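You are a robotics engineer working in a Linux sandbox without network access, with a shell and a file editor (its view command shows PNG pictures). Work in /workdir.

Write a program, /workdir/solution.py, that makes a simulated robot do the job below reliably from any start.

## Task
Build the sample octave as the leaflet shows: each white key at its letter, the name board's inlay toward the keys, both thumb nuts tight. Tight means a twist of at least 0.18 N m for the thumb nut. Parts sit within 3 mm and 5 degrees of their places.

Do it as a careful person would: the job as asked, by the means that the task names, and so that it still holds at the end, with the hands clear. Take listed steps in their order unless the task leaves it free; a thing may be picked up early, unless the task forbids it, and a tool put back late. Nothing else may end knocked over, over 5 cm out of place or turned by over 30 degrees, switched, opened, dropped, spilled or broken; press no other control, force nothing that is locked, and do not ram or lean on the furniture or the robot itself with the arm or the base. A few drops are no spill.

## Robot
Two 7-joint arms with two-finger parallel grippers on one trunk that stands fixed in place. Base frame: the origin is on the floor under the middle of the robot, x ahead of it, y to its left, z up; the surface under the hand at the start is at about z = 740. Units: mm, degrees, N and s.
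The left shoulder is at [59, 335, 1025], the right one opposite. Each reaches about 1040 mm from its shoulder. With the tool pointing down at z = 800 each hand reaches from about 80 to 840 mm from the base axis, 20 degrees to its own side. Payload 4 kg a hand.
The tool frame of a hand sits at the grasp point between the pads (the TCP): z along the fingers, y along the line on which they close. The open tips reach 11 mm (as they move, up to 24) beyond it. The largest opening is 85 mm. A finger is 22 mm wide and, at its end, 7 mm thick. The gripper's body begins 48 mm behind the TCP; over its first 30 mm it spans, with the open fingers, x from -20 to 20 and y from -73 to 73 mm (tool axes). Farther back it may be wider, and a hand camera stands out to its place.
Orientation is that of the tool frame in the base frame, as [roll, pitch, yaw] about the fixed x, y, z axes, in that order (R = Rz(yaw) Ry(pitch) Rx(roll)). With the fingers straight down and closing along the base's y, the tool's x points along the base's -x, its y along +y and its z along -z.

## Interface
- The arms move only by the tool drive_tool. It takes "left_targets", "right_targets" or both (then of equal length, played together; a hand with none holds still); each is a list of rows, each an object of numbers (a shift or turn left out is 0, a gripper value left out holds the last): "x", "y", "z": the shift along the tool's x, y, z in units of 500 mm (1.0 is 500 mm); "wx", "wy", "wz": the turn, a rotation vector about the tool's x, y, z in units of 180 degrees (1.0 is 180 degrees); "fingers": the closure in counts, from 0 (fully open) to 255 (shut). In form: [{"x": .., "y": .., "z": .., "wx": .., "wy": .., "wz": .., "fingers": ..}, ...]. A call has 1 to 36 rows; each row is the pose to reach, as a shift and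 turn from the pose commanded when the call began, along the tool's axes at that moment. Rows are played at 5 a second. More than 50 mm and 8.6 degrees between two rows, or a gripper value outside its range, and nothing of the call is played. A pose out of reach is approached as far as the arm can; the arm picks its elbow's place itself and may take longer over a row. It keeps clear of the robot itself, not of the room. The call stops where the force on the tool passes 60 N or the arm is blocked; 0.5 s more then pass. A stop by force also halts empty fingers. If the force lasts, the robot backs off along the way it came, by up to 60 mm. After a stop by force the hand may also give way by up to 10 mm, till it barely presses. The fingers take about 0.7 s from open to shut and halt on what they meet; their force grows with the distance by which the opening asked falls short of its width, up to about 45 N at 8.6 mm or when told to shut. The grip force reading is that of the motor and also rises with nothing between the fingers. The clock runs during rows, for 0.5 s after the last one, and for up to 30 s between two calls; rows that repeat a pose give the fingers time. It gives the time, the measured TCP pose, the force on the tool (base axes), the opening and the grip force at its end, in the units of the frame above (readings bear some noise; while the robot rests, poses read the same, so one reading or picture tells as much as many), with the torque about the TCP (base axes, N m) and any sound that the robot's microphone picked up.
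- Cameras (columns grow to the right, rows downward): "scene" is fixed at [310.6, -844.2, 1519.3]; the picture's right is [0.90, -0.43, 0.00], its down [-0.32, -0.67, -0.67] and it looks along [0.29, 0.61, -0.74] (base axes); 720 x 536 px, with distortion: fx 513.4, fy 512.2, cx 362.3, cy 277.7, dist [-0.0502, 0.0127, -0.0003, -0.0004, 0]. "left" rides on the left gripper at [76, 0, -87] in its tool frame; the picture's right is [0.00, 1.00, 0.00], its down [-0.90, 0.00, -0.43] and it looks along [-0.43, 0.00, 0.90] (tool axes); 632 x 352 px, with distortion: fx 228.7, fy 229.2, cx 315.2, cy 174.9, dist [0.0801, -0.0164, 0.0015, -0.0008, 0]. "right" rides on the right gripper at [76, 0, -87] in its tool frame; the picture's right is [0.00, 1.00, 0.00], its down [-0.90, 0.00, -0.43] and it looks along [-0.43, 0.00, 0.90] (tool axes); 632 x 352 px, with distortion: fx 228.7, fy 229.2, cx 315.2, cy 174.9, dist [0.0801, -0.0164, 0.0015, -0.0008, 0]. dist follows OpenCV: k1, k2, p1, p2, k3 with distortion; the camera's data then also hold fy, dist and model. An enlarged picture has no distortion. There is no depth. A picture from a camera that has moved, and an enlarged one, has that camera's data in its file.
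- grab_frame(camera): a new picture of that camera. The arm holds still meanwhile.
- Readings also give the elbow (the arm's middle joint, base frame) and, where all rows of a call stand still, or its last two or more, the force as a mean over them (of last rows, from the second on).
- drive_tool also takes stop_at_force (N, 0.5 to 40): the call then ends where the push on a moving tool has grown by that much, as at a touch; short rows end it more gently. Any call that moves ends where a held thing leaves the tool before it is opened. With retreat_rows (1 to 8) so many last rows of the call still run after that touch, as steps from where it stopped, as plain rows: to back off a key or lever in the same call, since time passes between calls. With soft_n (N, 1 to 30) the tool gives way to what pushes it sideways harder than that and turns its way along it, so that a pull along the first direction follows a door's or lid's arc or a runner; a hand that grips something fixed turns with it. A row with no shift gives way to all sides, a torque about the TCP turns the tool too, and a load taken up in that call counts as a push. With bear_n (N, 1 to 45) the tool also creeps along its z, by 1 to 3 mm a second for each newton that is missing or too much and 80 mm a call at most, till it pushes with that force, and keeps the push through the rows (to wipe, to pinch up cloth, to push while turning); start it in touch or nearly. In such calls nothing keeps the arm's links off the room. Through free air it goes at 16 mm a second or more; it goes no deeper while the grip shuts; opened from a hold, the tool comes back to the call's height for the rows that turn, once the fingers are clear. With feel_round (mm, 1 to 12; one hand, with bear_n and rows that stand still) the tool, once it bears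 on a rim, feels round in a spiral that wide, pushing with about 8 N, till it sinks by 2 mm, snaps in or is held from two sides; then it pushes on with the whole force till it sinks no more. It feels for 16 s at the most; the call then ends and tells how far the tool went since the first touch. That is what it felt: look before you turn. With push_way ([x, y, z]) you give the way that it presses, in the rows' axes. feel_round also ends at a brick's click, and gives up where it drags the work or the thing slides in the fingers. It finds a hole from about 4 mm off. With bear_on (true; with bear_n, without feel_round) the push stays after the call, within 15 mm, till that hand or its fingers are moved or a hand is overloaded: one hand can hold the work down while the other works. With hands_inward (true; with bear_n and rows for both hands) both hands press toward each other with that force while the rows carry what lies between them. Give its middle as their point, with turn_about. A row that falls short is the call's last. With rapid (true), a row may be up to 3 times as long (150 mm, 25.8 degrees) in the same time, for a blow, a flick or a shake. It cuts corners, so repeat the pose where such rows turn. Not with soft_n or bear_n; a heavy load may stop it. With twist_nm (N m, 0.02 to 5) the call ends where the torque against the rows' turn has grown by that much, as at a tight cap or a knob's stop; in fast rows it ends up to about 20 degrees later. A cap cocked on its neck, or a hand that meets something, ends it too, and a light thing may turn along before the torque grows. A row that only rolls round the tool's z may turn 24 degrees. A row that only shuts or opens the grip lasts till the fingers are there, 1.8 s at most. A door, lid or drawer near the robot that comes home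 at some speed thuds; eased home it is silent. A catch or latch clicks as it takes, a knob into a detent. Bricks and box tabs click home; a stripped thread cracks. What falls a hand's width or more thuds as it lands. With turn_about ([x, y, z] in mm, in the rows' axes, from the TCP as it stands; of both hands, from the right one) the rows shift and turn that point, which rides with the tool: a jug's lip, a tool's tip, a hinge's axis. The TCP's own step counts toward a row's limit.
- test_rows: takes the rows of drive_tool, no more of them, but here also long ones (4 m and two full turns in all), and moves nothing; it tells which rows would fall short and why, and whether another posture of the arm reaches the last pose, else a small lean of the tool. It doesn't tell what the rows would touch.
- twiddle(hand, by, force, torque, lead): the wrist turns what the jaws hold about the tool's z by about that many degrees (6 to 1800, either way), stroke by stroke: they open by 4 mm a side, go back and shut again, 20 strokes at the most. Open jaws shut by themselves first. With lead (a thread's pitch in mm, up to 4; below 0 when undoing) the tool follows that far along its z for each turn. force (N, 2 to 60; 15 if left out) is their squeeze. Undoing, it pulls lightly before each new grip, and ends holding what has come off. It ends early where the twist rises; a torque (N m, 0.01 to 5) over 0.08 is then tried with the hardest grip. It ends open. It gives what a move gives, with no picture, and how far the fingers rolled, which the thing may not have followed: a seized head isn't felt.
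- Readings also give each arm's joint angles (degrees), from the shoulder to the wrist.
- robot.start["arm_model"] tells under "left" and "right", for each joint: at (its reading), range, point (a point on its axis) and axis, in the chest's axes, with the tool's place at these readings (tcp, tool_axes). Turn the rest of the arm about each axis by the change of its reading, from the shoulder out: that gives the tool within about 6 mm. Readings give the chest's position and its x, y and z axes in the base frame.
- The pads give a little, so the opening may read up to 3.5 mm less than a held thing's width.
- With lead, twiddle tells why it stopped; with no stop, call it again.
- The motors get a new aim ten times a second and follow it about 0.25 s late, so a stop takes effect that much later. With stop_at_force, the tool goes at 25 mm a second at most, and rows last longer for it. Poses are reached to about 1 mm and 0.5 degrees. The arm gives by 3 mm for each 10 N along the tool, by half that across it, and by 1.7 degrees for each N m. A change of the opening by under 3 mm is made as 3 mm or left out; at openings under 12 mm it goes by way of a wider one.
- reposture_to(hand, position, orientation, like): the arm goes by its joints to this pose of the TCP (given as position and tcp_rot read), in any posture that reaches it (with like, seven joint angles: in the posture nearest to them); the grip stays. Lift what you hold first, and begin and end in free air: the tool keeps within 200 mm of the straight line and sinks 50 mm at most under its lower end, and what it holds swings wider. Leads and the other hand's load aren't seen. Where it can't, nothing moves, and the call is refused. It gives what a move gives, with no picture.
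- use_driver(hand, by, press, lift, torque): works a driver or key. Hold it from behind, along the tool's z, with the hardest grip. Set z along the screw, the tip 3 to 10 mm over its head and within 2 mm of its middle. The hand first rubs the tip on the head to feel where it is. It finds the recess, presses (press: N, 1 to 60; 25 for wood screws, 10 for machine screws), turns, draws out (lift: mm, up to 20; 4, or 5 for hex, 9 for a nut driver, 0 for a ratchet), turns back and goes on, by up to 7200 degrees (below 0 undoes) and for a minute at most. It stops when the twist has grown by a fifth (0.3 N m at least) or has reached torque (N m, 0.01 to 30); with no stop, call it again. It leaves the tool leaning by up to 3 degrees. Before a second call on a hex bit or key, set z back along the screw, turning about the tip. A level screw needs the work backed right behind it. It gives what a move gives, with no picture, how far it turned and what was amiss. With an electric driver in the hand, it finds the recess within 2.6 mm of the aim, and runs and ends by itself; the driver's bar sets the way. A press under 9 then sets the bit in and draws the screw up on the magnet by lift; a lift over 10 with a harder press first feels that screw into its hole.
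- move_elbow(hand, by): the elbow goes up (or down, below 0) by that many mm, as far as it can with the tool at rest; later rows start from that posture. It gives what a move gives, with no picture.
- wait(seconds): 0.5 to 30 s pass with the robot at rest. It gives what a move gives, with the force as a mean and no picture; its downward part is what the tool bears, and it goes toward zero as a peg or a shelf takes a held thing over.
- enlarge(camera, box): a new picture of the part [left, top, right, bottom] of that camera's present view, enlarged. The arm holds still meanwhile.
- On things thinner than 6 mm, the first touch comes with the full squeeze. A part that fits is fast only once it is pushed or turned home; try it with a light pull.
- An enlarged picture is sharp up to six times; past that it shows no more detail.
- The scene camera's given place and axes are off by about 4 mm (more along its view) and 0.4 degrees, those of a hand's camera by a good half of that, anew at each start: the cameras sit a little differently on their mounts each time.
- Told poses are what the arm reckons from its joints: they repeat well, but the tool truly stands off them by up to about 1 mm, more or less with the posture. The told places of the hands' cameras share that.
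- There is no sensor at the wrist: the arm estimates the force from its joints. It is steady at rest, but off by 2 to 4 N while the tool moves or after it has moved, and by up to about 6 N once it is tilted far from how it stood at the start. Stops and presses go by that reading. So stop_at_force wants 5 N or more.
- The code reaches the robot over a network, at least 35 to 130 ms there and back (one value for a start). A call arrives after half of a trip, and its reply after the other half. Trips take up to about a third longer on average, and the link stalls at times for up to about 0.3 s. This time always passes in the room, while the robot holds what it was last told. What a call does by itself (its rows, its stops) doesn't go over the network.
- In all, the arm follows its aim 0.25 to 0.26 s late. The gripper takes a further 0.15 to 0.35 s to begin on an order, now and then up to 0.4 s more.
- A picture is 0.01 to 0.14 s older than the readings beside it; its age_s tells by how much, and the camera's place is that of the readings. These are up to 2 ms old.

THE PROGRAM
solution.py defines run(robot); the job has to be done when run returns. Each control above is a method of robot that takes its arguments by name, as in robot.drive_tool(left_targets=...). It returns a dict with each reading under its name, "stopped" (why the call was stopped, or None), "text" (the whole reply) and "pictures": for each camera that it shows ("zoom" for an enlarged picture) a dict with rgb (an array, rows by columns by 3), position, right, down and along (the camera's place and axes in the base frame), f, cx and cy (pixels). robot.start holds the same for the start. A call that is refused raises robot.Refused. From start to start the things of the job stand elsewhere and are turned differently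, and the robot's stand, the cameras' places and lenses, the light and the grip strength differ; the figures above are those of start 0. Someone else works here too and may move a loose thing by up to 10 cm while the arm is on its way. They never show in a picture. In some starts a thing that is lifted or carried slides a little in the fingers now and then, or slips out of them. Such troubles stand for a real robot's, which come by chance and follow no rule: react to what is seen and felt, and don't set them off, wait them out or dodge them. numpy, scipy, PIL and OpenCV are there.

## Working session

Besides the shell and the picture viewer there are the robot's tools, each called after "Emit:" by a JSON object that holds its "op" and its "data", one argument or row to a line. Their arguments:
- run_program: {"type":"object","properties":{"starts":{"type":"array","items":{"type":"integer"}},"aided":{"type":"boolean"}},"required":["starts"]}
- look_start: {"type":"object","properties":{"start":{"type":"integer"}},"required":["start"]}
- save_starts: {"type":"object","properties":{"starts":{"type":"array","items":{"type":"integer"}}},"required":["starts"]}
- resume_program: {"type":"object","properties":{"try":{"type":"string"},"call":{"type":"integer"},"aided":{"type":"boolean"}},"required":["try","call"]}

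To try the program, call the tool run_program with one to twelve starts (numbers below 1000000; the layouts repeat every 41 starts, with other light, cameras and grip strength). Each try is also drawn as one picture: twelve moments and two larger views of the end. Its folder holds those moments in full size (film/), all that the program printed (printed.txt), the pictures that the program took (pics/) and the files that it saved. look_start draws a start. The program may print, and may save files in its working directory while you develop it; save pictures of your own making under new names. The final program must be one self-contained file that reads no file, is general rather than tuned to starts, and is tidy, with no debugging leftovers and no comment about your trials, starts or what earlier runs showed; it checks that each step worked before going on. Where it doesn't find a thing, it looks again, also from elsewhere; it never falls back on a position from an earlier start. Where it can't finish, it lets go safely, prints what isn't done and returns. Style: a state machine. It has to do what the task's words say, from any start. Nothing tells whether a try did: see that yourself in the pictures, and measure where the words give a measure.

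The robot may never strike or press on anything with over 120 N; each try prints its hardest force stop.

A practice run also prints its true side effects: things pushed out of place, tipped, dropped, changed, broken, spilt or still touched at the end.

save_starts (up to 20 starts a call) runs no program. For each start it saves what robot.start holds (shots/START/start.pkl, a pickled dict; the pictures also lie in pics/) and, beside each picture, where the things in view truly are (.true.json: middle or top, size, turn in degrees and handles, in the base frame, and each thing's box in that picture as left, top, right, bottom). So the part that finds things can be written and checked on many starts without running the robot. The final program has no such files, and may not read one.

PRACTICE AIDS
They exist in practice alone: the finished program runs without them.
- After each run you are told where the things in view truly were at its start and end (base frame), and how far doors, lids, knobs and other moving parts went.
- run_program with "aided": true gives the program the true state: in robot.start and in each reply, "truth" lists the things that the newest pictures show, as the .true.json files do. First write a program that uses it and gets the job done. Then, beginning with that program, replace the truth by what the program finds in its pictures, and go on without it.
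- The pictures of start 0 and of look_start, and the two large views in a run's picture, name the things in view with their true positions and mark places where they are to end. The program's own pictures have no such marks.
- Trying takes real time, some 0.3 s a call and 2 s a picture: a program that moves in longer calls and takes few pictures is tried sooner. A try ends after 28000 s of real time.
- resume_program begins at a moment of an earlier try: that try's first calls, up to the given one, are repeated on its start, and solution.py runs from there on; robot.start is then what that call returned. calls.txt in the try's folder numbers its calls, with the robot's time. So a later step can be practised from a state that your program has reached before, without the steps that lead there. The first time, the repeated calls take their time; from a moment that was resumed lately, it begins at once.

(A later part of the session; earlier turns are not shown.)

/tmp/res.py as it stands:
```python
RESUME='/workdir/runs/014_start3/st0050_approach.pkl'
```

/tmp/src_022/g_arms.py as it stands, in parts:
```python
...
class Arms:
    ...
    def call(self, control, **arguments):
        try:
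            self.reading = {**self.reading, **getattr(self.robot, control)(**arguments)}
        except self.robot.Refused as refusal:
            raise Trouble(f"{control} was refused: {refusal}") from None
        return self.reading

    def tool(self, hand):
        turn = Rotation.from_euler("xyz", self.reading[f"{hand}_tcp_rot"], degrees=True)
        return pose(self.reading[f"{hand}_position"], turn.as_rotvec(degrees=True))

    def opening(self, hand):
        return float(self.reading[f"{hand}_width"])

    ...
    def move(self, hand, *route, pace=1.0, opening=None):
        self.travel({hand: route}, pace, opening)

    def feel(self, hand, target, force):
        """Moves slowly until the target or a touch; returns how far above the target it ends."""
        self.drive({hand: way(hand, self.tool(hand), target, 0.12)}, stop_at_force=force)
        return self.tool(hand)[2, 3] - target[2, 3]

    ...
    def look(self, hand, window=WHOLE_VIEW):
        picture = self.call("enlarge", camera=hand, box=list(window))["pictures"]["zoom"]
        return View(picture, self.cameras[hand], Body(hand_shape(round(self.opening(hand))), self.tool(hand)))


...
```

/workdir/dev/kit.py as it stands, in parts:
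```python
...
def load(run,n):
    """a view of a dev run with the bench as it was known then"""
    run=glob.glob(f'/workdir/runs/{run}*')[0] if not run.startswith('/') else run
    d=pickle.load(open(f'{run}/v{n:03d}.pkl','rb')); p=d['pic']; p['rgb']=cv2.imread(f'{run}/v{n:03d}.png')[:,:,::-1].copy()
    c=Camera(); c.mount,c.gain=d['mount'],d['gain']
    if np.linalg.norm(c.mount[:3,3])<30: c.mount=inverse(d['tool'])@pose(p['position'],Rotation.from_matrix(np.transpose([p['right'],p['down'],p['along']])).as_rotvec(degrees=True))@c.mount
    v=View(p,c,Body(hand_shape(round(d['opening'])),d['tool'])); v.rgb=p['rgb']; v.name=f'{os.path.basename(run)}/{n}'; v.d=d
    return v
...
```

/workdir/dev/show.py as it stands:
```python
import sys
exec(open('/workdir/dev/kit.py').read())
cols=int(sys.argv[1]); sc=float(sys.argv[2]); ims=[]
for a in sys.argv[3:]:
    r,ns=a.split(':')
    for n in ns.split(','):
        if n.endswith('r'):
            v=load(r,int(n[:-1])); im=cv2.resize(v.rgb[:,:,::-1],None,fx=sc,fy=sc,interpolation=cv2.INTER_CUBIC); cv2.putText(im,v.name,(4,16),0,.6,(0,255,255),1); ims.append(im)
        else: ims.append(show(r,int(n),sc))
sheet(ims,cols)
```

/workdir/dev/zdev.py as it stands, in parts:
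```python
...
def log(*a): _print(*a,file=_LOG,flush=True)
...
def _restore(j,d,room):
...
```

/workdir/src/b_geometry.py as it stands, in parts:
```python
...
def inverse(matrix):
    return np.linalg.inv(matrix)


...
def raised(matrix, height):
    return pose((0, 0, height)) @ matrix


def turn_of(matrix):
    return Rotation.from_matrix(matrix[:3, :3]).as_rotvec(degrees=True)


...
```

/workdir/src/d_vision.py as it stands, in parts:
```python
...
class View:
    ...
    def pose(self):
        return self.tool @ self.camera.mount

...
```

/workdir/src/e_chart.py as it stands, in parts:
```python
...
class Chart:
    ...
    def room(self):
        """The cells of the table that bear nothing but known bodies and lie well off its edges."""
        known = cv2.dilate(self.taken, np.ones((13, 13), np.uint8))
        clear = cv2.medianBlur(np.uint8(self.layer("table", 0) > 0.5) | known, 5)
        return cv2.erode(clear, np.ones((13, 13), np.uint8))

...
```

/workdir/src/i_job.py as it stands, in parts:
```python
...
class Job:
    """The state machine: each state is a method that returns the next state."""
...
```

```bash
cd /workdir; cat src/e_chart.py src/f_bench.py
```

```text
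# ----------------------------------------------------------------------------------- finding

ON_TABLE = (5, 5, 0.01, 0.001, 0.001, 2)
LEAST_RATING = 0.2
LEAFLET_LEAN = 20


def tint(colours):
    """Colours as two hues and a brightness, on scales that suit the changes of the light."""
    red, green, blue = np.moveaxis(np.log(np.asarray(colours, np.float32) + 12), -1, 0)
    return np.stack([(red - green) / 0.085, (blue - green) / 0.13, (red + green + blue) / 0.8], -1)


def paint_shares(view):
    """For each paint, how likely each pixel is to show it, from 0 to 255."""
    samples = [(paint, COLOURS[paint]) for paint in ("table", "white", "wood", "black", "brass", "brown", "felt")]
    samples += [("table", (60, 80, 65)), ("black", (18, 20, 18)), ("black", (24, 37, 30)),
                ("black", (40, 38, 26)), ("black", (85, 85, 88)), ("black", (140, 140, 148)),
                ("brass", (255, 240, 120)), ("brass", (150, 105, 25)), ("brown", (65, 42, 32)),
                ("hole", (85, 76, 50))]
    tints = tint(view.image / view.camera.gain)
    likely = {}
    for paint, colour in samples:
        likely[paint] = np.maximum(likely.get(paint, 0), np.exp(-0.5 * ((tints - tint(colour)) ** 2).sum(-1)))
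    total = sum(likely.values()) + 0.01
    return {paint: np.uint8(255 * value / total) for paint, value in likely.items()}


def colour_gain(views):
    """The cast of a camera, from the green of the table in its views."""
    pixels = np.vstack([view.image[::4, ::4].reshape(-1, 3) for view in views])
    green = pixels[(pixels[:, 1] > 1.08 * pixels[:, [0, 2]].max(1)) & (pixels[:, 1] > 40)]
    return np.median(green, 0) / COLOURS["table"] if len(green) > 500 else np.ones(3)


@lru_cache(maxsize=None)
def stencil(shape):
    """Points on either side of a shape and points on its top, each as (paint, height, offset)."""
    offsets = np.random.default_rng(0).uniform(-shape.size / 2 - 8, shape.size / 2 + 8, (4000, 3))
    spots = (shape.middle + offsets) * (1, 1, 0)
    eye = np.array([0, 0, 1e5])
    distance, paint, _ = shape.cast(eye, unit(spots - eye))
    outside = np.maximum(shape.low[:, :2] - spots[:, None, :2], spots[:, None, :2] - shape.high[:, :2]).max(2)
    beside, rim = abs(outside.min(1) - 5.5) < 2.5, 24 * (shape.high[outside.argmin(1), 2] // 24)
    groups = [[("table", rim[k], offsets[k, :2]) for k in np.flatnonzero(beside & half)[:100]]
              for half in (offsets[:, 1] > 0, offsets[:, 1] < 0)]
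    for index in np.unique(paint[paint > 0]):
        on = np.flatnonzero(paint == index)
        if len(on) > 0.06 * np.count_nonzero(paint):
            groups.append([(PAINTS[index], 8 * round((eye[2] - distance[k]) / 8), offsets[k, :2]) for k in on[:200]])
    return groups


class Chart:
    """The table seen from above, pieced together from views, in square cells."""

    CELL = 2.0
    CORNER = np.array([0.0, -1100.0])
    SIZE = (650, 1100)

    def __init__(self, views):
        self.views, self.shares, self.weights, self.layers = views, [], [], {}
        for view in views:
            rows, columns = view.image.shape[:2]
            pixels = np.stack(np.meshgrid(np.arange(2, columns, 4.0), np.arange(2, rows, 4.0)), -1)
            rays = view.rays(pixels.reshape(-1, 2))
            weight = np.maximum(-rays[:, 2], 0) ** 10 * (view.cast([], rays)[1] > 0)
            self.weights.append(cv2.erode(np.float32(weight).reshape(pixels.shape[:2]), np.ones((5, 5))))
            self.shares.append(paint_shares(view))
        self.taken = np.zeros(self.SIZE, np.uint8)

    @classmethod
    def cells(cls, points):
        return np.clip(np.rint((points - cls.CORNER) / cls.CELL).astype(int), 0, np.array(cls.SIZE) - 1)

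    def layer(self, paint, height):
        """How surely each cell shows that paint at that height; the table counts if any view shows it."""
        if (paint, height) not in self.layers:
            best, total, weights = np.zeros((3, *self.SIZE), np.float32)
            plane = np.array([[0, self.CELL, self.CORNER[0]], [self.CELL, 0, self.CORNER[1]],
                              [0, 0, TABLE + height], [0, 0, 1]])
            for view, shares, weight in zip(self.views, self.shares, self.weights):
                lens = np.array([[view.focal, 0, view.centre[0]], [0, view.focal, view.centre[1]], [0, 0, 1]])
                shown, weight = (cv2.warpPerspective(image, lens @ inverse(view.pose)[:3] @ plane, self.SIZE[::-1],
                                                     flags=cv2.INTER_LINEAR | cv2.WARP_INVERSE_MAP)
                                 for image in (shares[paint], cv2.resize(weight, view.image.shape[1::-1])))
                np.maximum(best, shown * (weight > 1e-4), out=best)
                total += shown * weight
                weights += weight
            self.layers[paint, height] = (best if paint == "table" else total / (weights + 1e-6)) / 255
        return self.layers[paint, height]

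    def take(self, body):
        """Marks the cells under a known body, so that nothing else is found there."""
        for solid in body.shape.solids:
            corners = self.cells(moved(body.pose, np.vstack([solid.lower, solid.upper]))[:, :2])
            cv2.fillConvexPoly(self.taken, cv2.convexHull(np.int32(corners[:, ::-1])), 1)

    def scores(self, shape, spots, yaw, count):
        """How well the shape, turned by yaw, fits with its middle at each spot, by `count` points a group."""
        axes, start = upright(0, 0, 0, yaw)[:2, :2], self.cells(spots) @ (self.SIZE[1], 1)
        bare, free, means = self.layer("table", 0).ravel(), 1 - self.taken.ravel(), []
        for group in stencil(shape):
            total = 0
            for paint, height, point in group[:count]:
                cell = start + np.rint(axes @ point / self.CELL).astype(int) @ (self.SIZE[1], 1)
                value = self.layer(paint, height).take(cell, mode="clip")
                vacant, table = free.take(cell, mode="clip"), bare.take(cell, mode="clip")
                if paint == "table":
                    value = np.maximum(np.maximum(0.85 * value, table), 0.6 * (1 - vacant))
                else:
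                    value = (0.2 + 0.8 * value) * (1 - table) * vacant
                total = total + value
            means.append(total / len(group[:count]))
        means = [np.sqrt(means[0] * means[1]), *means[2:]]
        return np.prod(means, 0) ** (1 / len(means))

    def candidates(self, shape, count):
        """The best few places for an upright shape, as (score, pose), no two on the same spot."""
        size = shape.size
        stride = int(np.clip(size[1] / 12, 2, 4))
        paint, height, _ = min((point for group in stencil(shape)[2:] for point in group),
                               key=lambda point: np.linalg.norm(point[2]))
        likely = cv2.dilate(self.layer(paint, height), np.ones((2 * stride - 1,) * 2)) * (1 - self.taken)
        spots = np.argwhere(likely[::stride, ::stride] > 0.25) * stride * self.CELL + self.CORNER
        if not len(spots):
            return []
        step = 360 / round(size[0] / 2) if size[0] > 1.2 * size[1] else 360
        yaws = np.arange(0, 360, step)
        rough = np.array([self.scores(shape, spots, yaw, 16) for yaw in yaws])
        best, found = rough.max(0), []
        while len(found) < count and best.max() > 0.2:
            spot, yaw = spots[best.argmax()], yaws[rough[:, best.argmax()].argmax()]
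            axes = upright(0, 0, 0, yaw)[:2, :2]
            around = np.mgrid[-size[0] / 8 - 2:size[0] / 8 + 3:2, -4:5:2].reshape(2, -1).T @ axes.T + spot
            turns = yaw + np.array([0, -0.5, 0.5, -1, 1]) * min(step, 4)
            fine = np.array([self.scores(shape, around, turn, 200) for turn in turns])
            turn, place = np.unravel_index(fine.argmax(), fine.shape)
            cell = self.cells(around[place]) * self.CELL + self.CORNER
            found.append((float(fine.max()), upright(*cell, TABLE, turns[turn]) @ pose(-shape.middle * (1, 1, 0))))
            best[(abs((spots - spot) @ axes) < size[:2] / 2 + (0, 6)).all(1)] = 0
        return sorted(found, key=lambda item: -item[0])

    def find(self, shape, count, scene, earlier=(), either_way=False):
        """Up to `count` bodies of this shape that stand on the table, the best shown first.

        The `earlier` places of such bodies are tried as well as those that the chart suggests.
        """
        rated = []
        again = [(self.scores(shape, moved(place, shape.middle)[None, :2], yaw_of(place), 200)[0], place)
                 for place in earlier]
        for score, place in self.candidates(shape, count + 3) + again:
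            trials = [Body(shape, place @ upright(0, 0, 0, yaw)) for yaw in (0, 180)[:1 + either_way]]
            shown = [settle(body, self.views, scene, 12) for body in trials]
            if max(shown) < 0.6 and score > 0.45:
                shown = [settle(body, self.views, scene, 40) for body in trials]
            rated.append((score * max(shown), trials[int(np.argmax(shown))]))
        found = []
        for rating, body in sorted(rated, key=lambda item: -item[0]):
            if rating > LEAST_RATING and len(found) < count and all(
                    clearance(body.boxes(), other.boxes()) > -3 for other in found):
                found.append(body)
                self.take(body)
        return found

    def room(self):
        """The cells of the table that bear nothing but known bodies and lie well off its edges."""
        known = cv2.dilate(self.taken, np.ones((13, 13), np.uint8))
        clear = cv2.medianBlur(np.uint8(self.layer("table", 0) > 0.5) | known, 5)
        return cv2.erode(clear, np.ones((13, 13), np.uint8))

    def leaflets(self):
        """A tall box for each large white sheet that stands on the table."""
        white = (self.layer("white", 0) > 0.3) & (self.layer("table", 0) < 0.5)
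        white = cv2.morphologyEx(np.uint8(white) & (1 - self.taken), cv2.MORPH_CLOSE, np.ones((5, 5)))
        count, labels = cv2.connectedComponents(cv2.morphologyEx(white, cv2.MORPH_OPEN, np.ones((7, 7))))
        found = []
        for cells in (np.argwhere(labels == label) for label in range(1, count)):
            if len(cells) > 1500:
                (x, y), size, yaw = cv2.minAreaRect(np.float32(cells * self.CELL + self.CORNER))
                length, width = np.maximum(np.array(size) / 2 - LEAFLET_LEAN, 1)
                found.append(Body(Shape([box(-length, length, -width, width, 0, 300, "unknown")]),
                                  upright(x, y, TABLE, yaw)))
        return found


def settle(body, views, scene, extent):
    """Fits a body that stands on the table within `extent` of its pose; returns how well it shows."""
    sweep(body, views, scene, {0: (extent, 2), 1: (min(extent, 6), 2), 5: (2, 1) if extent < 20 else (9, 1.5)})
    return fit([body], views, scene, ON_TABLE)


ROUND_BACK = [(2, 4), (-0.8, 4.1), (-3, 2.8), (-3.8, 0), (-3, -2.8), (-0.8, -4.1), (2, -4)]
STROKES = {
    "A": [[(-3.8, -4.6), (0, 4.3), (3.8, -4.6)], [(-2.5, -1.9), (2.5, -1.9)]],
    "B": [[(-3.4, 0.2), (1.5, 0.2), (3.3, 2.2), (1.8, 4.2), (-3.4, 4.2), (-3.4, -4.2), (2, -4.2),
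           (3.7, -2), (1.5, 0.2)]],
    "C": [[(3.6, 2.4), *ROUND_BACK, (3.6, -2.4)]],
    "D": [[(-3.4, 4.2), (1, 4.1), (3.1, 2.5), (3.7, 0), (3.1, -2.5), (1, -4.1), (-3.4, -4.2), (-3.4, 4.2)]],
    "E": [[(3.8, 4.5), (-3.3, 4.5), (-3.3, -4.5), (3.8, -4.5)], [(-3.3, 0), (3.4, 0)]],
    "F": [[(3.8, 5), (-3.2, 5), (-3.2, -5.4)], [(-3.2, -0.3), (3.6, -0.3)]],
    "G": [[(3.4, 2.6), *ROUND_BACK, (3.7, -2.8), (3.7, -0.4), (0.6, -0.4)]],
}


def patches(body, views, middle, half_length, half_width):
    """The brightness of a level patch on a body, four samples a mm, from the two best views."""
    x, y = np.meshgrid(np.arange(half_length, -half_length, -0.25),
                       np.arange(half_width, -half_width, -0.25), indexing="ij")
    points, centre = moved(body.pose, np.dstack([x, y, 0 * x]) + middle), moved(body.pose, middle)
    clear = [view for view in views if view.shows(view.project(centre), 12)
             and view.cast([], unit(centre - view.pose[:3, 3])[None])[1][0] > 0]
    clear.sort(key=lambda view: np.linalg.norm(view.pose[:2, 3] - centre[:2]))
    return [view.colours(view.project(points)).mean(2) for view in clear[:2]]


def groove_side(block, views):
    """Above 0 if the block's groove opens to its y: there its top is broken, opposite it is smooth."""
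    votes = 0.0
    for patch in patches(block, views, (70, 0, 87.6), 12, 16):
        steps = abs(np.log(patch[6:] + 20) - np.log(patch[:-6] + 20))
        votes += np.log((steps[:, :20].mean() + 0.01) / (steps[:, -20:].mean() + 0.01))
    return votes


def inlay_side(board, views, scene):
    """Above 0 if the inlay is on the side of the board's y: there it outshines the wood beside it."""
    votes = 0.0
    for view in views:
        slant = unit(moved(inverse(board.pose), view.pose[:3, 3]))[1]
        pixels = view.project(moved(board.pose, [(x, 3.8 * np.sign(slant), 25) for x in (-24, 0, 24)]))
        if view.shows(pixels).all() and np.isin(view.cast(scene, view.rays(pixels))[1], (BROWN, BRASS)).all():
            left, middle, right = np.log(view.colours(pixels[None])[0, :, 1] + 10)
            votes += slant * np.clip((middle - max(left, right)) / 0.2 - 1, -1, 1)
    return votes


def letter_scores(key, views):
    """How much the letter on a white key, and the side that its head stands out to, suit each name."""
    letters, heads = patches(key, views, (57, 0, 24.2), 11, 6), patches(key, views, (-152, 0, 25.7), 15, 22)
    scores = np.zeros(len(LETTERS))
    for index, letter in enumerate(LETTERS):
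        glyph = np.ones((56, 38), np.float32)
        cv2.polylines(glyph, [np.int32(np.array(line) * (4, -4) + (19, 28)) for line in STROKES[letter]], False, 0, 6)
        glyph = cv2.GaussianBlur(glyph, (0, 0), 2.5)
        scores[index] += max((cv2.matchTemplate(patch, glyph, cv2.TM_CCOEFF_NORMED).max() for patch in letters),
                             default=0)
        head = abs(np.arange(22, -22, -0.25) - head_offset(letter)) < 11.2
        scores[index] += max((np.corrcoef(patch.mean(0), head)[0, 1] for patch in heads), default=0)
    return scores


# ------------------------------------------------------------------------------------- bench

def assign(found, parts, scores):
    """Gives each part the pose of the body found that suits it, by a row of scores for each body."""
    for row, column in zip(*linear_sum_assignment(-np.reshape(scores, (len(found), len(parts))))):
        parts[column].pose = found[row].pose


class Bench:
    """What is known of the table: the frame with all that is built on it, and the loose things."""

    def __init__(self):
        self.frame = Part("frame", FRAME, frame_shape(), [])
        self.to_do = kit()
        self.built = []
        self.stand = None
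        self.leaflets = []
        self.chart = None
        self.room = None

    def loose(self):
        return [part for part in self.to_do if part.pose is not None]

    def bodies(self, *without):
        known = [self.frame, *self.loose(), self.stand, *self.leaflets]
        return [body for body in known if body is not None and body not in without]

    def boxes(self, *without):
        return np.vstack([body.boxes() for body in self.bodies(*without)])

    def has_room(self, body):
        """Whether the table lies under all of the body, free of unknown things."""
        low, high = body.shape.low.min(0), body.shape.high.max(0)
        x, y = np.meshgrid(np.linspace(low[0], high[0], 9), np.linspace(low[1], high[1], 3))
        cells = Chart.cells(moved(body.pose, np.stack([x, y, 0 * x], -1))[..., :2])
        return bool(self.room[cells[..., 0], cells[..., 1]].all())

    def build_on(self, part, seat):
        self.to_do.remove(part)
        self.built.append((part, seat))
        self.frame.shape = joined(self.frame.shape, part.shape, seat)

    def find_frame(self, views):
        self.chart = Chart(views)
        found = self.chart.find(self.frame.shape, 1, [], [] if self.frame.pose is None else [self.frame.pose])
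        for body in found:
            self.frame.pose = body.pose
        return bool(found)

    def find_parts(self):
        """Finds anew all that is still to be built in; what doesn't show is left without a pose."""
        earlier = [(part.kind, upright(*part.pose[:2, 3], TABLE, yaw_of(part.pose))) for part in self.loose()]
        self.stand, self.leaflets = None, []
        for part in self.to_do:
            part.pose = None
        finders = {NATURAL: self.find_naturals, BLOCK: self.find_blocks, BOARD: self.find_board}
        for kind in (NATURAL, SHARP, RAIL, BLOCK, SLIP, BOARD, NUT):
            parts = [part for part in self.to_do if part.kind is kind]
            if parts:
                finders.get(kind, self.find_alike)(parts, [place for its_kind, place in earlier if its_kind is kind])
        self.leaflets, self.room = self.chart.leaflets(), self.chart.room()
        self.chart = None

    def find_alike(self, parts, earlier):
        for part, body in zip(parts, self.chart.find(parts[0].shape, len(parts), self.bodies(), earlier)):
            part.pose = body.pose

    def find_naturals(self, parts, earlier):
        found = self.chart.find(natural_shape(), len(parts), self.bodies(), earlier)
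        columns = [LETTERS.index(part.name[-1]) for part in parts]
        assign(found, parts, [letter_scores(body, self.chart.views)[columns] for body in found])

    def reread(self, key, view):
        """Whether a close view shows another key's letter on it; the two then trade their poses."""
        scores = dict(zip(LETTERS, letter_scores(key, [view])))
        for other in self.to_do:
            if other.name == f"key {max(scores, key=scores.get)}" and scores[other.name[-1]] > scores[key.name[-1]] + 0.15:
                key.pose, other.pose = other.pose, key.pose
                return True
        return False

    def find_blocks(self, parts, earlier):
        """The blocks differ only in the side of their grooves, which face the keys."""
        found = self.chart.find(parts[0].shape, len(parts), self.bodies(), earlier, either_way=True)
        inward = -np.sign([part.seats[0][1, 3] for part in parts])
        assign(found, parts, [groove_side(body, self.chart.views) * inward for body in found])

    def find_board(self, parts, earlier):
        """The name board stands in its stand or on the table; its inlay tells its front."""
        board, stand = parts[0], stand_shape()
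        in_stand = joined(stand, board.shape, upright(0, 0, STAND_FLOOR))
        for body in self.chart.find(in_stand, 1, self.bodies(), earlier):
            self.stand, board.pose = Body(stand, body.pose), raised(body.pose, STAND_FLOOR)
        if board.pose is None:
            self.find_alike(parts, earlier)
        if board.pose is not None and inlay_side(board, self.chart.views, self.bodies()) < 0:
            board.pose = board.pose @ upright(0, 0, 0, 180)
```

```bash
cd /workdir; cat dev/zdev.py; cat dev/t43.py; cat res.sh build.sh; cat dev/brief.sh; ls runs | tail -40; df -h . | tail -1
```

```text
# ---- development hooks
import pickle as _pk, time as _tm
np.set_printoptions(precision=2,suppress=True,linewidth=170)
_LOG=open('log.txt','w'); _J=[None]; _N=[0]; _CALLS=[0]
_print=print
def log(*a): _print(*a,file=_LOG,flush=True)
def _x(T): return np.r_[T[:3,3],turn_of(T)]
_call=Arms.call
def _call2(self,control,**kw):
    before={h:self.tool(h) for h in HANDS}
    r=_call(self,control,**kw); _CALLS[0]+=1
    for h in HANDS:
        if h+'_targets' in kw:
            w=kw[h+'_targets'][-1]; T=before[h]@pose([500*w.get(k,0) for k in 'xyz'],[180*w.get(k,0) for k in('wx','wy','wz')])
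            e=(self.tool(h)-T)[:3,3]; a=turn_of(inverse(T)@self.tool(h))
            if not r.get('stopped') and (np.linalg.norm(e)>3 or np.linalg.norm(a)>1.2): log('   off',_CALLS[0],h,len(kw[h+'_targets']),e,a,'F',r[h+'_ft_force'],'J',r[h+'_joint angles'] if np.linalg.norm(e)>3 else '')
    if 'held thing' in (r.get('stopped') or ''): t=_J[0].transfer; log('   SLIP',t.part.name,'at',(self.tool(t.grip.hand)-t.part.pose@t.grip.tool)[:3,3])
    if control!='enlarge' and (r.get('stopped') or control=='twiddle' or 'sound' in r['text'].lower()):
        log('   call',_CALLS[0],control,' / '.join(l[:330 if control=='twiddle' else 90] for l in r['text'].split('\n') if any(k in l.lower() for k in('sound','rolled','strokes','stopped'))))
    return r
Arms.call=_call2
_look=Arms.look
def _look2(self,hand,window=WHOLE_VIEW):
    v=_look(self,hand,window); _N[0]+=1; v.name=f'v{_N[0]:03d}'
    p={k:x for k,x in self.reading['pictures']['zoom'].items() if k!='rgb'}
    cv2.imwrite(v.name+'.png',self.reading['pictures']['zoom']['rgb'][:,:,::-1])
    j=_J[0]; b=j.bench
    _pk.dump(dict(pic=p,hand=hand,tool=self.tool(hand),opening=self.opening(hand),mount=v.camera.mount,gain=v.camera.gain,state=_dump(j)),open(v.name+'.pkl','wb'))
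    return v
Arms.look=_look2
def _dump(j):
    b=j.bench; t=j.transfer
    return dict(frame=b.frame.pose,loose={p.name:p.pose for p in b.to_do},built=[(p.name,s) for p,s in b.built],stand=None if b.stand is None else b.stand.pose,
      leaflets=[(l.shape.high[0],l.pose) for l in b.leaflets],hold=j.hold,likeness=None if j.likeness is None else j.likeness.__dict__,target=j.target,
      transfer=None if t is None else (t.part.name,tuple(t.grip),*t[2:]),cams={h:(c.mount,c.gain) for h,c in j.arms.cameras.items()})
_fit=fit
def fit(bodies,views,scene,slack,*a,**k):
    p=bodies[0].pose; q=_fit(bodies,views,scene,slack,*a,**k)
    if len(views)==1: log('   fit',views[0].name,len(bodies[0].shape.solids),'q %.2f'%q,_x(inverse(p)@bodies[0].pose))
    return q
_find=Likeness.find
def _find2(self,view):
    h,q=_find(self,view); D=inverse(pose(self.pinch))@self.hold@inverse(h)@pose(self.pinch)
    log('   like',view.name,len(self.points),'q %.2f'%q,'slid',_x(D)[[0,2,4]]); return h,q
Likeness.find=_find2
_feel=Arms.feel
def _feel2(self,hand,target,force):
    a=self.tool(hand); r=_feel(self,hand,target,force)
    log('   feel from',(a-target)[:3,3],turn_of(inverse(target)@a),'to',(self.tool(hand)-target)[:3,3],turn_of(inverse(target)@self.tool(hand)),'F',np.array(self.reading[hand+'_ft_force']),'w',self.opening(hand))
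    return r
Arms.feel=_feel2
def _wrap(name):
    f=getattr(Job,name)
    def g(self):
        _J[0]=self; t0=_tm.process_time()
        log(f"{name} call {_CALLS[0]} t={self.arms.reading['clock']:.0f} pic {_N[0]}")
        if name in('choose','aim','approach','carry','lift','recover','check','screw','lower'): _pk.dump(_dump(self),open(f'st{_CALLS[0]:04d}_{name}.pkl','wb'))
        try: r=f(self)
        except Trouble as e: log('  TROUBLE',e); raise
        t=self.transfer
        if name=='choose' and r is State.APPROACH:
            log('==',t.part.name,t.grip.hand,'at',_x(t.part.pose)[[0,1,5]],'grip',t.grip.tool[:3,3],'z',t.grip.tool[:3,2],'flip',t.grip.tool[0,0]<0,'cost %.1f'%t.grip.cost,'to',_x(t.target)[[0,1,5]],'seat' if t.seat is not None else 'table',t.release,'cpu %.1f'%(_tm.process_time()-t0))
        if name=='survey':
            log('  mounts',[_x(c.mount) for c in self.arms.cameras.values()],'rss',__import__('resource').getrusage(0).ru_maxrss//1000,'cpu %.1f'%(_tm.process_time()-t0))
            log('  '+' '.join(f"{p.name}:{'-' if p.pose is None else _x(p.pose)[[0,1,5]].round().astype(int)}" for p in [self.bench.frame]+self.bench.to_do))
            if self.bench.room is not None: cv2.imwrite('room.png',self.bench.room*255)
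        if name=='check': log('   shown',t.part.name,_x(inverse(self.bench.frame.pose@t.seat)@t.part.pose))
        if name in('grip',): log('   hold',None if self.hold is None else _x(t.grip.tool@inverse(self.hold)),'w',self.arms.opening(t.grip.hand),'J',self.arms.reading[t.grip.hand+'_joint angles'])
        return r
    setattr(Job,name,g)
for _s in State:
    if _s is not State.DONE: _wrap(_s.name.lower())
def print(*a,**k):
    if 'file' not in k: _print(*a,file=_LOG,flush=True)
    if str(a[0]).startswith(('Not done','The octave')): _print(str(a)[:60])
def _restore(j,d,room):
    b=j.bench; b.frame.pose=d['frame']; parts={p.name:p for p in b.to_do}
    for n,T in d['loose'].items(): parts[n].pose=T
    for n,s in d['built']: parts[n].pose=d['frame']@s; b.build_on(parts[n],s)
    b.stand=None if d['stand'] is None else Body(stand_shape(),d['stand'])
    b.leaflets=[Body(Shape([box(-h[0],h[0],-h[1],h[1],0,h[2],'unknown')]),T) for h,T in d['leaflets']]
    b.room=room
    j.hold,j.target=d['hold'],d['target']; j.surveys=1
    if d.get('likeness'): j.likeness=Likeness.__new__(Likeness); j.likeness.__dict__.update(d['likeness'])
    if d['transfer']:
        n,g,*r=d['transfer']; j.transfer=Transfer(parts.get(n,b.frame),Grip(*g),*r)
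    for h,(m,g) in d['cams'].items(): j.arms.cameras[h].mount,j.arms.cameras[h].gain=m,g
if 'RESUME' in globals():
    def run(robot):
        import os
        j=Job(robot); path=RESUME; d=_pk.load(open(path,'rb'))
        _restore(j,d,cv2.imread(os.path.dirname(path)+'/room.png',0)//255); cv2.imwrite('room.png',j.bench.room*255)
        _CALLS[0]=int(os.path.basename(path)[2:6]); _N[0]=500
        j.arms.call('wait',seconds=0.5)
        j.run(State[os.path.basename(path)[7:-4].upper()])
def run(robot):
    import os
    j=Job(robot); path='/workdir/runs/022_start43/st0119_choose.pkl'; d=_pk.load(open(path,'rb'))
    _restore(j,d,cv2.imread(os.path.dirname(path)+'/room.png',0)//255); _J[0]=j
    _CALLS[0]=119; _N[0]=500
    j.arms.call('wait',seconds=0.5)
    N,S=NATURAL,SHARP
    trials=[(N,-90,17.2,0),(N,-90,17.2,16),(N,-65,17.2,16),(N,-90,12.7,24),(N,-90,4.7,32),(N,75,4.7,40),(N,75,17.2,16),(S,-85,26,0),(S,-62,17.2,16),(S,-85,17.2,16),(S,-85,4.7,32),(S,-28,17.2,16),
      (SLIP,55,26,16),(SLIP,55,12,32),(RAIL,50,2.8,32),(BLOCK,-18,51,24),(BLOCK,-18,41,24),(BOARD,40,22,32)]
    for kind,x,level,tilt in trials:
        opts=[]
        for part in j.bench.loose():
            if part.kind is not kind: continue
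            ob=j.bench.boxes(part)
            for g in grips(kind,part.shape):
                t=np.degrees(np.arcsin(abs(g.tool[0,2]))); tip=moved(g.tool,(0,0,fingertip(kind.width)))
                if abs(t-tilt)<1 and abs(abs(tip[0])-abs(x))<11 and (kind in(SLIP,RAIL,BOARD) or tip[0]*x>0) and abs(tip[2]-10*min(t/24,1)*np.sin(np.radians(t))-level)<1.5 and can_grip(part,g,part.pose,ob): opts.append((g.cost,part,g)); break
        if not opts: log('RES',kind.name,x,level,tilt,'no room'); continue
        _,part,grip=min(opts,key=lambda o:o[0]); h=grip.hand
        j.transfer=Transfer(part,grip,part.pose); part.tries=1
        try:
            j.rest('left' if h=='right' else 'right')
            j.go(h,raised(part.pose@grip.tool,HOVER),grip.opening)
            j.confirm(j.arms.look(h),10)
            j.arms.feel(h,part.pose@grip.tool,8); j.arms.set_fingers(h,kind.width-3.2); j.arms.call('wait',seconds=0.5)
            v=j.arms.look(h); j.confirm(v,2)
            lk=Likeness(part,v,moved(grip.tool,(0,0,fingertip(part.kind.width)-5)))
            T=j.arms.tool(h); F=j.arms.reading[h+'_grasp_force']
            j.arms.move(h,raised(T,20),pace=0.25); j.arms.move(h,raised(T,45),pace=0.7); j.arms.call('wait',seconds=2)
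            v=j.arms.look(h); q=lk.shown(v,edge_field(v)[0],(v.tool@inverse(lk.hold))[None])[0]; lk.find(v)
            log('RES',part.name,h,x,level,tilt,'F',F,'q %.2f'%q,v.name)
            j.arms.feel(h,T,8)
        except Trouble as e: log('RES',part.name,x,level,tilt,'trouble',e)
        j.arms.set_fingers(h,grip.opening); j.arms.move(h,raised(j.arms.tool(h),HOVER),pace=0.4)
#!/bin/sh
# res.sh runs/NNN_startS/stCCCC_state.pkl : dev build that resumes there
echo "RESUME='/workdir/$1'" > /tmp/res.py; cd /workdir; shift; ./build.sh /tmp/res.py dev/zdev.py "$@"
#!/bin/sh
# build.sh [extra dev files...] : solution.py = sources + extras
cd /workdir && cat src/[a-z]_*.py "$@" > solution.py && python3 -m py_compile solution.py && wc -l solution.py
#!/bin/sh
awk '/^==/{printf "%s\n", substr($0,1,220)} /TROUBLE/{print "   " prev; print} /shown/{print} {prev=$0}' $1/log.txt | sed 's/  */ /g; s/\[ /[/g; s/ \]/]/g; s/\([0-9][0-9]\)\.[0-9]*/\1/g; s/\(\.[0-9]\)[0-9]/\1/g; s/ z \[0. 0. -1.\]//; s/ cpu.*//; s/ flip False//' | cut -c1-${2:-130}
009_start8
009_start9
016_start0
016_start16
016_start3
016_start5
017_start0
017_start16
017_start3
017_start5
018_start0
018_start16
018_start3
018_start5
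019_start41
019_start44
019_start46
019_start57
020_start46
020_start50
020_start52
020_start54
021_start45
021_start50
021_start54
022_start42
022_start43
022_start47
022_start48
023_start43
024_start43
025_start43
026_start49
026_start51
026_start53
026_start55
026_start56
026_start58
026_start59
026_start60
/dev/vda        252G  5.9G   76G   8% /
```

```bash
cd /workdir; grep -n "nut" runs/026_start56/log.txt | cut -c1-200 | head -40; ls runs/026_start56 | grep "^st" | tr '\n' ' ' | cut -c1-3000
```

```text
7:  frame:[482 -83   2] key C:[652 198   0] key D:[ 678 -244    0] key E:[ 621 -455    0] sharp 1:[625 239  -2] sharp 2:[ 680 -282    1] key F:[ 734 -374    0] key G:[541  98  -5] key A:[652 288   0] 
214:  frame:[353 -85   2] key B:[ 647 -296    0] sharp 3:[670 152   0] sharp 4:[ 670 -417    0] sharp 5:[641 333   0] stop rail:[ 556 -604    0] left thumb nut:[ 745 -552   -2] right thumb nut:[ 880 -
332:== left thumb nut right at [ 744.84 -552.27   -2.13] grip [ 0.06  0.   26.81] z [ 0.14  0.   -0.99] flip False cost 2.7 to [ 740.   -520.     -2.13] table 0 cpu 0.5
348:== left thumb nut right at [ 740.   -520.     -2.13] grip [ 0.    0.   26.57] z [ 0.  0. -1.] flip False cost 0.0 to [622.14  26.09   2.11] seat 0 cpu 0.4
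374:   shown left thumb nut [-0.03 -0.14  1.53  0.11  0.8   0.  ]
376:== right thumb nut right at [ 879.95 -493.44   -5.9 ] grip [-0.33  0.   28.63] z [ 0.41  0.   -0.91] flip False cost 8.0 to [ 740.  -480.    -5.9] table 0 cpu 0.1
392:== right thumb nut right at [ 740.  -480.    -5.9] grip [ 0.    0.   26.57] z [ 0.  0. -1.] flip False cost 0.0 to [ 630.16 -176.98    2.25] seat 0 cpu 0.4
418:  TROUBLE the right thumb nut doesn't get tight
419:screw: the right thumb nut doesn't get tight
423:  frame:[353 -85   2] right thumb nut:- bass key block:[521 377   3] treble key block:[ 533 -510    6] key slip:[548 439   8] name board:[ 815  401 -156]
426:  frame:[353 -85   2] right thumb nut:- bass key block:[521 377   3] treble key block:[ 533 -511    6] key slip:[548 439   8] name board:[ 815  401 -156]
429:  frame:[354 -85   2] right thumb nut:[669 704   7] bass key block:[520 378   3] treble key block:[ 533 -511    6] key slip:[ 548  439 -172] name board:[ 814  401 -156]
431:== right thumb nut left at [669.27 703.88   7.03] grip [ 0.06  0.   26.81] z [ 0.14  0.   -0.99] flip False cost 2.7 to [460.   240.     7.03] table 0 cpu 1.8
435:  TROUBLE the right thumb nut is not where it was
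436:approach: the right thumb nut is not where it was
441:  frame:[353 -85   2] right thumb nut:- bass key block:[521 377   3] treble key block:[ 533 -510    6] key slip:[548 439   8] name board:[ 814  401 -156]
444:  frame:[353 -85   2] right thumb nut:- bass key block:[521 378   3] treble key block:[ 533 -511    6] key slip:[549 439   8] name board:[ 815  401 -156]
448:  frame:[353 -85   2] right thumb nut:- bass key block:[521 378   3] treble key block:[ 533 -511    6] key slip:[ 548  439 -172] name board:[ 815  401 -156]
451:Not done: right thumb nut, bass key block, treble key block, key slip, name board
st0054_approach.pkl st0054_choose.pkl st0063_approach.pkl st0063_choose.pkl st0069_lift.pkl st0072_carry.pkl st0073_aim.pkl st0077_lower.pkl st0080_check.pkl st0082_approach.pkl st0082_choose.pkl st0088_lift.pkl st0091_carry.pkl st0092_aim.pkl st0096_lower.pkl st0099_check.pkl st0101_approach.pkl st0101_choose.pkl st0106_lift.pkl st0109_carry.pkl st0110_aim.pkl st0114_lower.pkl st0117_check.pkl st0119_approach.pkl st0119_choose.pkl st0125_lift.pkl st0128_carry.pkl st0129_aim.pkl st0133_lower.pkl st0136_check.pkl st0138_approach.pkl st0138_choose.pkl st0144_lift.pkl st0147_carry.pkl st0148_aim.pkl st0152_lower.pkl st0155_check.pkl st0157_approach.pkl st0157_choose.pkl st0162_lift.pkl st0165_carry.pkl st0166_aim.pkl st0170_lower.pkl st0173_check.pkl st0175_approach.pkl st0175_choose.pkl st0182_lift.pkl st0185_carry.pkl st0186_aim.pkl st0190_lower.pkl st0193_check.pkl st0195_approach.pkl st0195_choose.pkl st0200_lift.pkl st0203_carry.pkl st0204_aim.pkl st0208_lower.pkl st0211_check.pkl st0213_approach.pkl st0213_choose.pkl st0219_recover.pkl st0270_approach.pkl st0270_choose.pkl st0276_lift.pkl st0279_carry.pkl st0280_aim.pkl st0284_lower.pkl st0287_check.pkl st0289_approach.pkl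 st0289_choose.pkl st0295_lift.pkl st0298_carry.pkl st0299_aim.pkl st0303_lower.pkl st0306_check.pkl st0308_approach.pkl st0308_choose.pkl st0314_lift.pkl st0317_carry.pkl st0318_aim.pkl st0322_lower.pkl st0325_check.pkl st0327_approach.pkl st0327_choose.pkl st0333_lift.pkl st0336_carry.pkl st0337_aim.pkl st0341_lower.pkl st0344_check.pkl st0346_approach.pkl st0346_choose.pkl st0352_lift.pkl st0355_carry.pkl st0356_aim.pkl st0360_lower.pkl st0363_check.pkl st0365_approach.pkl st0365_choose.pkl st0371_lift.pkl st0374_carry.pkl st0375_aim.pkl st0377_lower.pkl st0380_approach.pkl st0380_choose.pkl st0385_lift.pkl st0388_carry.pkl st0389_aim.pkl st0393_lower.pkl st0394_screw.pkl st0399_check.pkl st0401_approach.pkl st0401_choose.pkl st0406_lift.pkl st0409_carry.pkl st0410_aim.pkl st0412_lower.pkl st0415_approach.pkl st0415_choose.pkl st0420_lift.pkl st0423_carry.pkl st0424_aim.pkl st0428_lower.pkl st0429_screw.pkl st0436_recover.pkl st0583_approach.pkl st0583_choose.pkl st0589_recover.pkl st0736_choose.pkl 
```

```bash
cd /workdir; sed -n 348,420p runs/026_start56/log.txt | cut -c1-420; echo; grep -h -i "SLIP " runs/0[12]*/log.txt | grep -v "key slip:" | grep "^   SLIP" | head -30; for r in runs/01[6-9]* runs/02[0126]*; do echo $r $(grep -c "held thing" $r/log.txt) $(grep -c "^lift call" $r/log.txt); done
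```

```text
== left thumb nut right at [ 740.   -520.     -2.13] grip [ 0.    0.   26.57] z [ 0.  0. -1.] flip False cost 0.0 to [622.14  26.09   2.11] seat 0 cpu 0.4
approach call 380 t=677 pic 151
   fit v152 2 q 0.94 [-0.73  0.09 -0.    0.    0.    0.01]
grip call 382 t=679 pic 152
   feel from [ 0.52 -0.04 62.53] [ 0.3  -0.11 -2.03] to [-0.08 -0.44  0.03] [-0.4   0.   -0.03] F [-0.6 -1.5 -0.6] w 41.2
   fit v153 2 q 0.90 [-1.22 -0.35  0.   -0.   -0.    0.02]
   hold [ 0.72  0.21  0.97  0.4   0.01 -2.  ] w 24.8 J [-20.0, 73.4, -19.2, 31.8, 19.3, 76.4, 5.5]
lift call 385 t=684 pic 153
   like v154 197 q 0.59 slid [-0.  0.  0.]
carry call 388 t=687 pic 154
aim call 389 t=692 pic 154
   like v155 197 q 0.48 slid [-0.  0. -0.]
   fit v155 139 q 0.79 [ 0.99  0.35  2.13 -0.03 -0.08 -0.03]
   like v156 197 q 0.50 slid [ 0.  0. -0.]
   fit v156 139 q 0.79 [ 0.03  1.55  2.02 -0.04 -0.04  0.01]
lower call 393 t=697 pic 156
   call 394 drive_tool stopped in row 5 (right hand): the force on the tool changed by as much as was asked; the 
   feel from [-0.24  0.08 13.55] [-0.26 -0.24  0.2 ] to [-0.44 -0.22  4.75] [0.24 0.06 0.2 ] F [-0.6 -1.5  1.5] w 24.8
screw call 394 t=699 pic 156
   call 395 twiddle fingers rolled: 850.0 / strokes: 6
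   call 396 twiddle fingers rolled: 730.0 / strokes: 5
   call 397 twiddle fingers rolled: 412.0 / strokes: 5 / stopped: the twist at the wrist rose to the torque asked for
release call 397 t=872 pic 156
check call 399 t=875 pic 156
   fit v157 139 q 0.85 [ 0.75 -0.18  2.27  0.1  -0.09  0.15]
   fit v157 2 q 0.91 [ 0.09 -0.01  0.66  0.01 -0.11 -0.  ]
   shown left thumb nut [-0.03 -0.14  1.53  0.11  0.8   0.  ]
choose call 401 t=879 pic 157
== right thumb nut right at [ 879.95 -493.44   -5.9 ] grip [-0.33  0.   28.63] z [ 0.41  0.   -0.91] flip False cost 8.0 to [ 740.  -480.    -5.9] table 0 cpu 0.1
approach call 401 t=879 pic 157
   fit v158 2 q 0.88 [ 0.62 -0.62 -0.    0.    0.    0.08]
grip call 403 t=884 pic 158
   feel from [ 0.43  1.19 60.98] [0.07 0.   0.08] to [ 0.13 -0.11 -0.02] [0.07 0.   0.08] F [-0.6 -0.3 -0.6] w 41.5
   fit v159 2 q 0.73 [-1.27 -0.11 -0.   -0.    0.   -0.21]
   hold [ 0.44 -0.03 -1.18 -0.09  0.1  -2.17] w 26.8 J [-12.4, 75.3, -0.1, 29.3, -3.4, 51.5, 8.0]
lift call 406 t=889 pic 159
   like v160 190 q 0.58 slid [ 0. -0. -0.]
carry call 409 t=892 pic 160
aim call 410 t=894 pic 160
   like v161 190 q 0.55 slid [ 0.  0. -0.]
lower call 412 t=896 pic 161
   feel from [-0.48  0.07 11.5 ] [0.19 0.1  0.03] to [ 0.12 -0.33  2.1 ] [-0.23  0.   -0.15] F [-0.1  1.2  2.3] w 26.8
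release call 413 t=897 pic 161
choose call 415 t=900 pic 161
== right thumb nut right at [ 740.  -480.    -5.9] grip [ 0.    0.   26.57] z [ 0.  0. -1.] flip False cost 0.0 to [ 630.16 -176.98    2.25] seat 0 cpu 0.4
approach call 415 t=900 pic 161
   fit v162 2 q 0.94 [-0.6  -0.01 -0.    0.    0.   -0.18]
grip call 417 t=903 pic 162
   feel from [ 0.3  -0.04 62.03] [0.1  0.3  1.02] to [ 0.4  -0.14 -0.47] [-0.   -0.2  -0.38] F [-1.6 -1.2 -1. ] w 41.5
   fit v163 2 q 0.85 [-0.84  0.11 -0.   -0.    0.    0.16]
   hold [ 1.38 -0.11  0.57  0.   -0.2  -2.22] w 26.8 J [-12.2, 70.2, 1.3, 36.7, -1.2, 73.3, 8.2]
lift call 420 t=908 pic 163
   like v164 196 q 0.61 slid [ 0. -0.  0.]
carry call 423 t=912 pic 164
aim call 424 t=916 pic 164
   like v165 196 q 0.50 slid [-0.  0.  0.]
   fit v165 141 q 0.82 [ 0.28 -0.6   2.95 -0.05  0.05 -0.21]
   like v166 196 q 0.56 slid [-0.  0.  0.]
   fit v166 141 q 0.80 [ 0.3   2.07  2.73  0.    0.03 -0.7 ]
lower call 428 t=920 pic 166
   call 429 drive_tool stopped in row 5 (right hand): the force on the tool changed by as much as was asked; the 
   feel from [-0.35  0.17 11.59] [-0.   -0.07 -0.09] to [ 0.45 -0.93  4.49] [-0.   -0.07 -0.09] F [-0.2  1.   0.8] w 25.6
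screw call 429 t=922 pic 166
   call 430 twiddle fingers rolled: 170.0 / strokes: 2 / stopped: the grip shut on nothing
   call 431 twiddle fingers rolled: 0.0 / strokes: 0 / stopped: the jaws are shut, and hold nothing
   call 432 twiddle fingers rolled: 0.0 / strokes: 0 / stopped: the jaws are shut, and hold nothing
   call 433 twiddle fingers rolled: 0.0 / strokes: 0 / stopped: the jaws are shut, and hold nothing
   call 434 twiddle fingers rolled: 0.0 / strokes: 0 / stopped: the jaws are shut, and hold nothing
   call 435 twiddle fingers rolled: 0.0 / strokes: 0 / stopped: the jaws are shut, and hold nothing
   call 436 twiddle fingers rolled: 0.0 / strokes: 0 / stopped: the jaws are shut, and hold nothing
  TROUBLE the right thumb nut doesn't get tight
screw: the right thumb nut doesn't get tight
recover call 436 t=957 pic 166

   SLIP sharp 1 at [-153.79 -341.39   78.84]
   SLIP sharp 2 at [ 0.49 -0.38 20.24]
   SLIP sharp 3 at [ 0.6  -0.38 20.14]
   SLIP sharp 3 at [-0.48 -0.27 20.05]
   SLIP key F at [ 0.72 -0.77 45.58]
   SLIP key D at [-0.68  0.58 21.29]
   SLIP sharp 2 at [ -0.04   1.   104.54]
   SLIP left thumb nut at [-35.67 165.61 108.03]
   SLIP right thumb nut at [-2.87  0.93 19.93]
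   SLIP key B at [ -1.17  -0.72 104.39]
   SLIP name board at [  0.58   0.13 115.93]
runs/016_start0 3 0
runs/016_start16 0 0
runs/016_start3 0 0
runs/016_start5 0 0
runs/017_start0 0 0
runs/017_start16 0 0
runs/017_start3 0 0
runs/017_start5 0 0
runs/018_start0 3 0
runs/018_start16 0 0
runs/018_start3 3 0
runs/018_start5 0 0
runs/019_start41 0 0
runs/019_start44 0 0
runs/019_start46 0 0
runs/019_start57 9 0
runs/020_start46 0 0
runs/020_start50 0 0
runs/020_start52 3 0
runs/020_start54 6 0
runs/021_start45 0 0
runs/021_start50 0 0
runs/021_start54 6 0
runs/022_start42 0 0
runs/022_start43 6 0
runs/022_start47 0 0
runs/022_start48 0 0
runs/026_start49 0 21
runs/026_start51 0 21
runs/026_start53 0 20
runs/026_start55 0 21
runs/026_start56 0 17
runs/026_start58 12 22
runs/026_start59 6 23
runs/026_start60 0 22
```

```bash
cd /workdir; cat > dev/t56.py <<'EOF'
def run(robot):
    import os
    j=Job(robot); path='/workdir/runs/026_start56/st0428_lower.pkl'; d=_pk.load(open(path,'rb'))
    _restore(j,d,cv2.imread(os.path.dirname(path)+'/room.png',0)//255); _J[0]=j
    _CALLS[0]=428; _N[0]=500
    A=j.arms; A.call('wait',seconds=0.5); h='right'
    T0=pose((0,1.25,0))@j.target
    def st(tag):
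        r=A.reading; log('RES',tag,(A.tool(h)-T0)[:3,3],turn_of(inverse(T0)@A.tool(h)),'F',np.array(r[h+'_ft_force']),'M',np.array(r[h+'_ft_torque']),'w',A.opening(h),r['stopped'])
    def roll(deg,**kw):
        n=int(np.ceil(abs(deg)/20))
        A.call('drive_tool',right_targets=[{'wz':deg*(k+1)/n/180} for k in range(n)],**kw)
    for off in [(0,0),(0,-1.5),(0,-2.5),(0,-3.5),(1.5,0),(2.5,0),(-2.5,0),(0,2.5)]:
        T=pose((*off,0))@T0
        A.move(h,raised(T,12),pace=0.3); v=A.look(h); log('RES ---- off',off,v.name)
        A.feel(h,T,6); st('felt')
        A.look(h)
        roll(120,bear_n=6); st('rolled'); log(A.reading['text'][-400:])
        a=A.tool(h); A.feel(h,raised(a,6),6); st('pulled')
        caught=bool(A.reading['stopped'])
        A.look(h)
        if caught:
            A.move(h,a,pace=0.3)
            roll(-170); st('unrolled')
            a=A.tool(h); A.feel(h,raised(a,8),6); st('pulled again')
            if A.reading['stopped']: log('RES stuck'); break
        A.move(h,raised(A.tool(h),12-(A.tool(h)-T)[2,3]),pace=0.3)
EOF
./build.sh dev/zdev.py dev/t56.py; python3 dev/show.py 2 1.0 026_start56:165,166,155,156
```

```text
1840 solution.py
```

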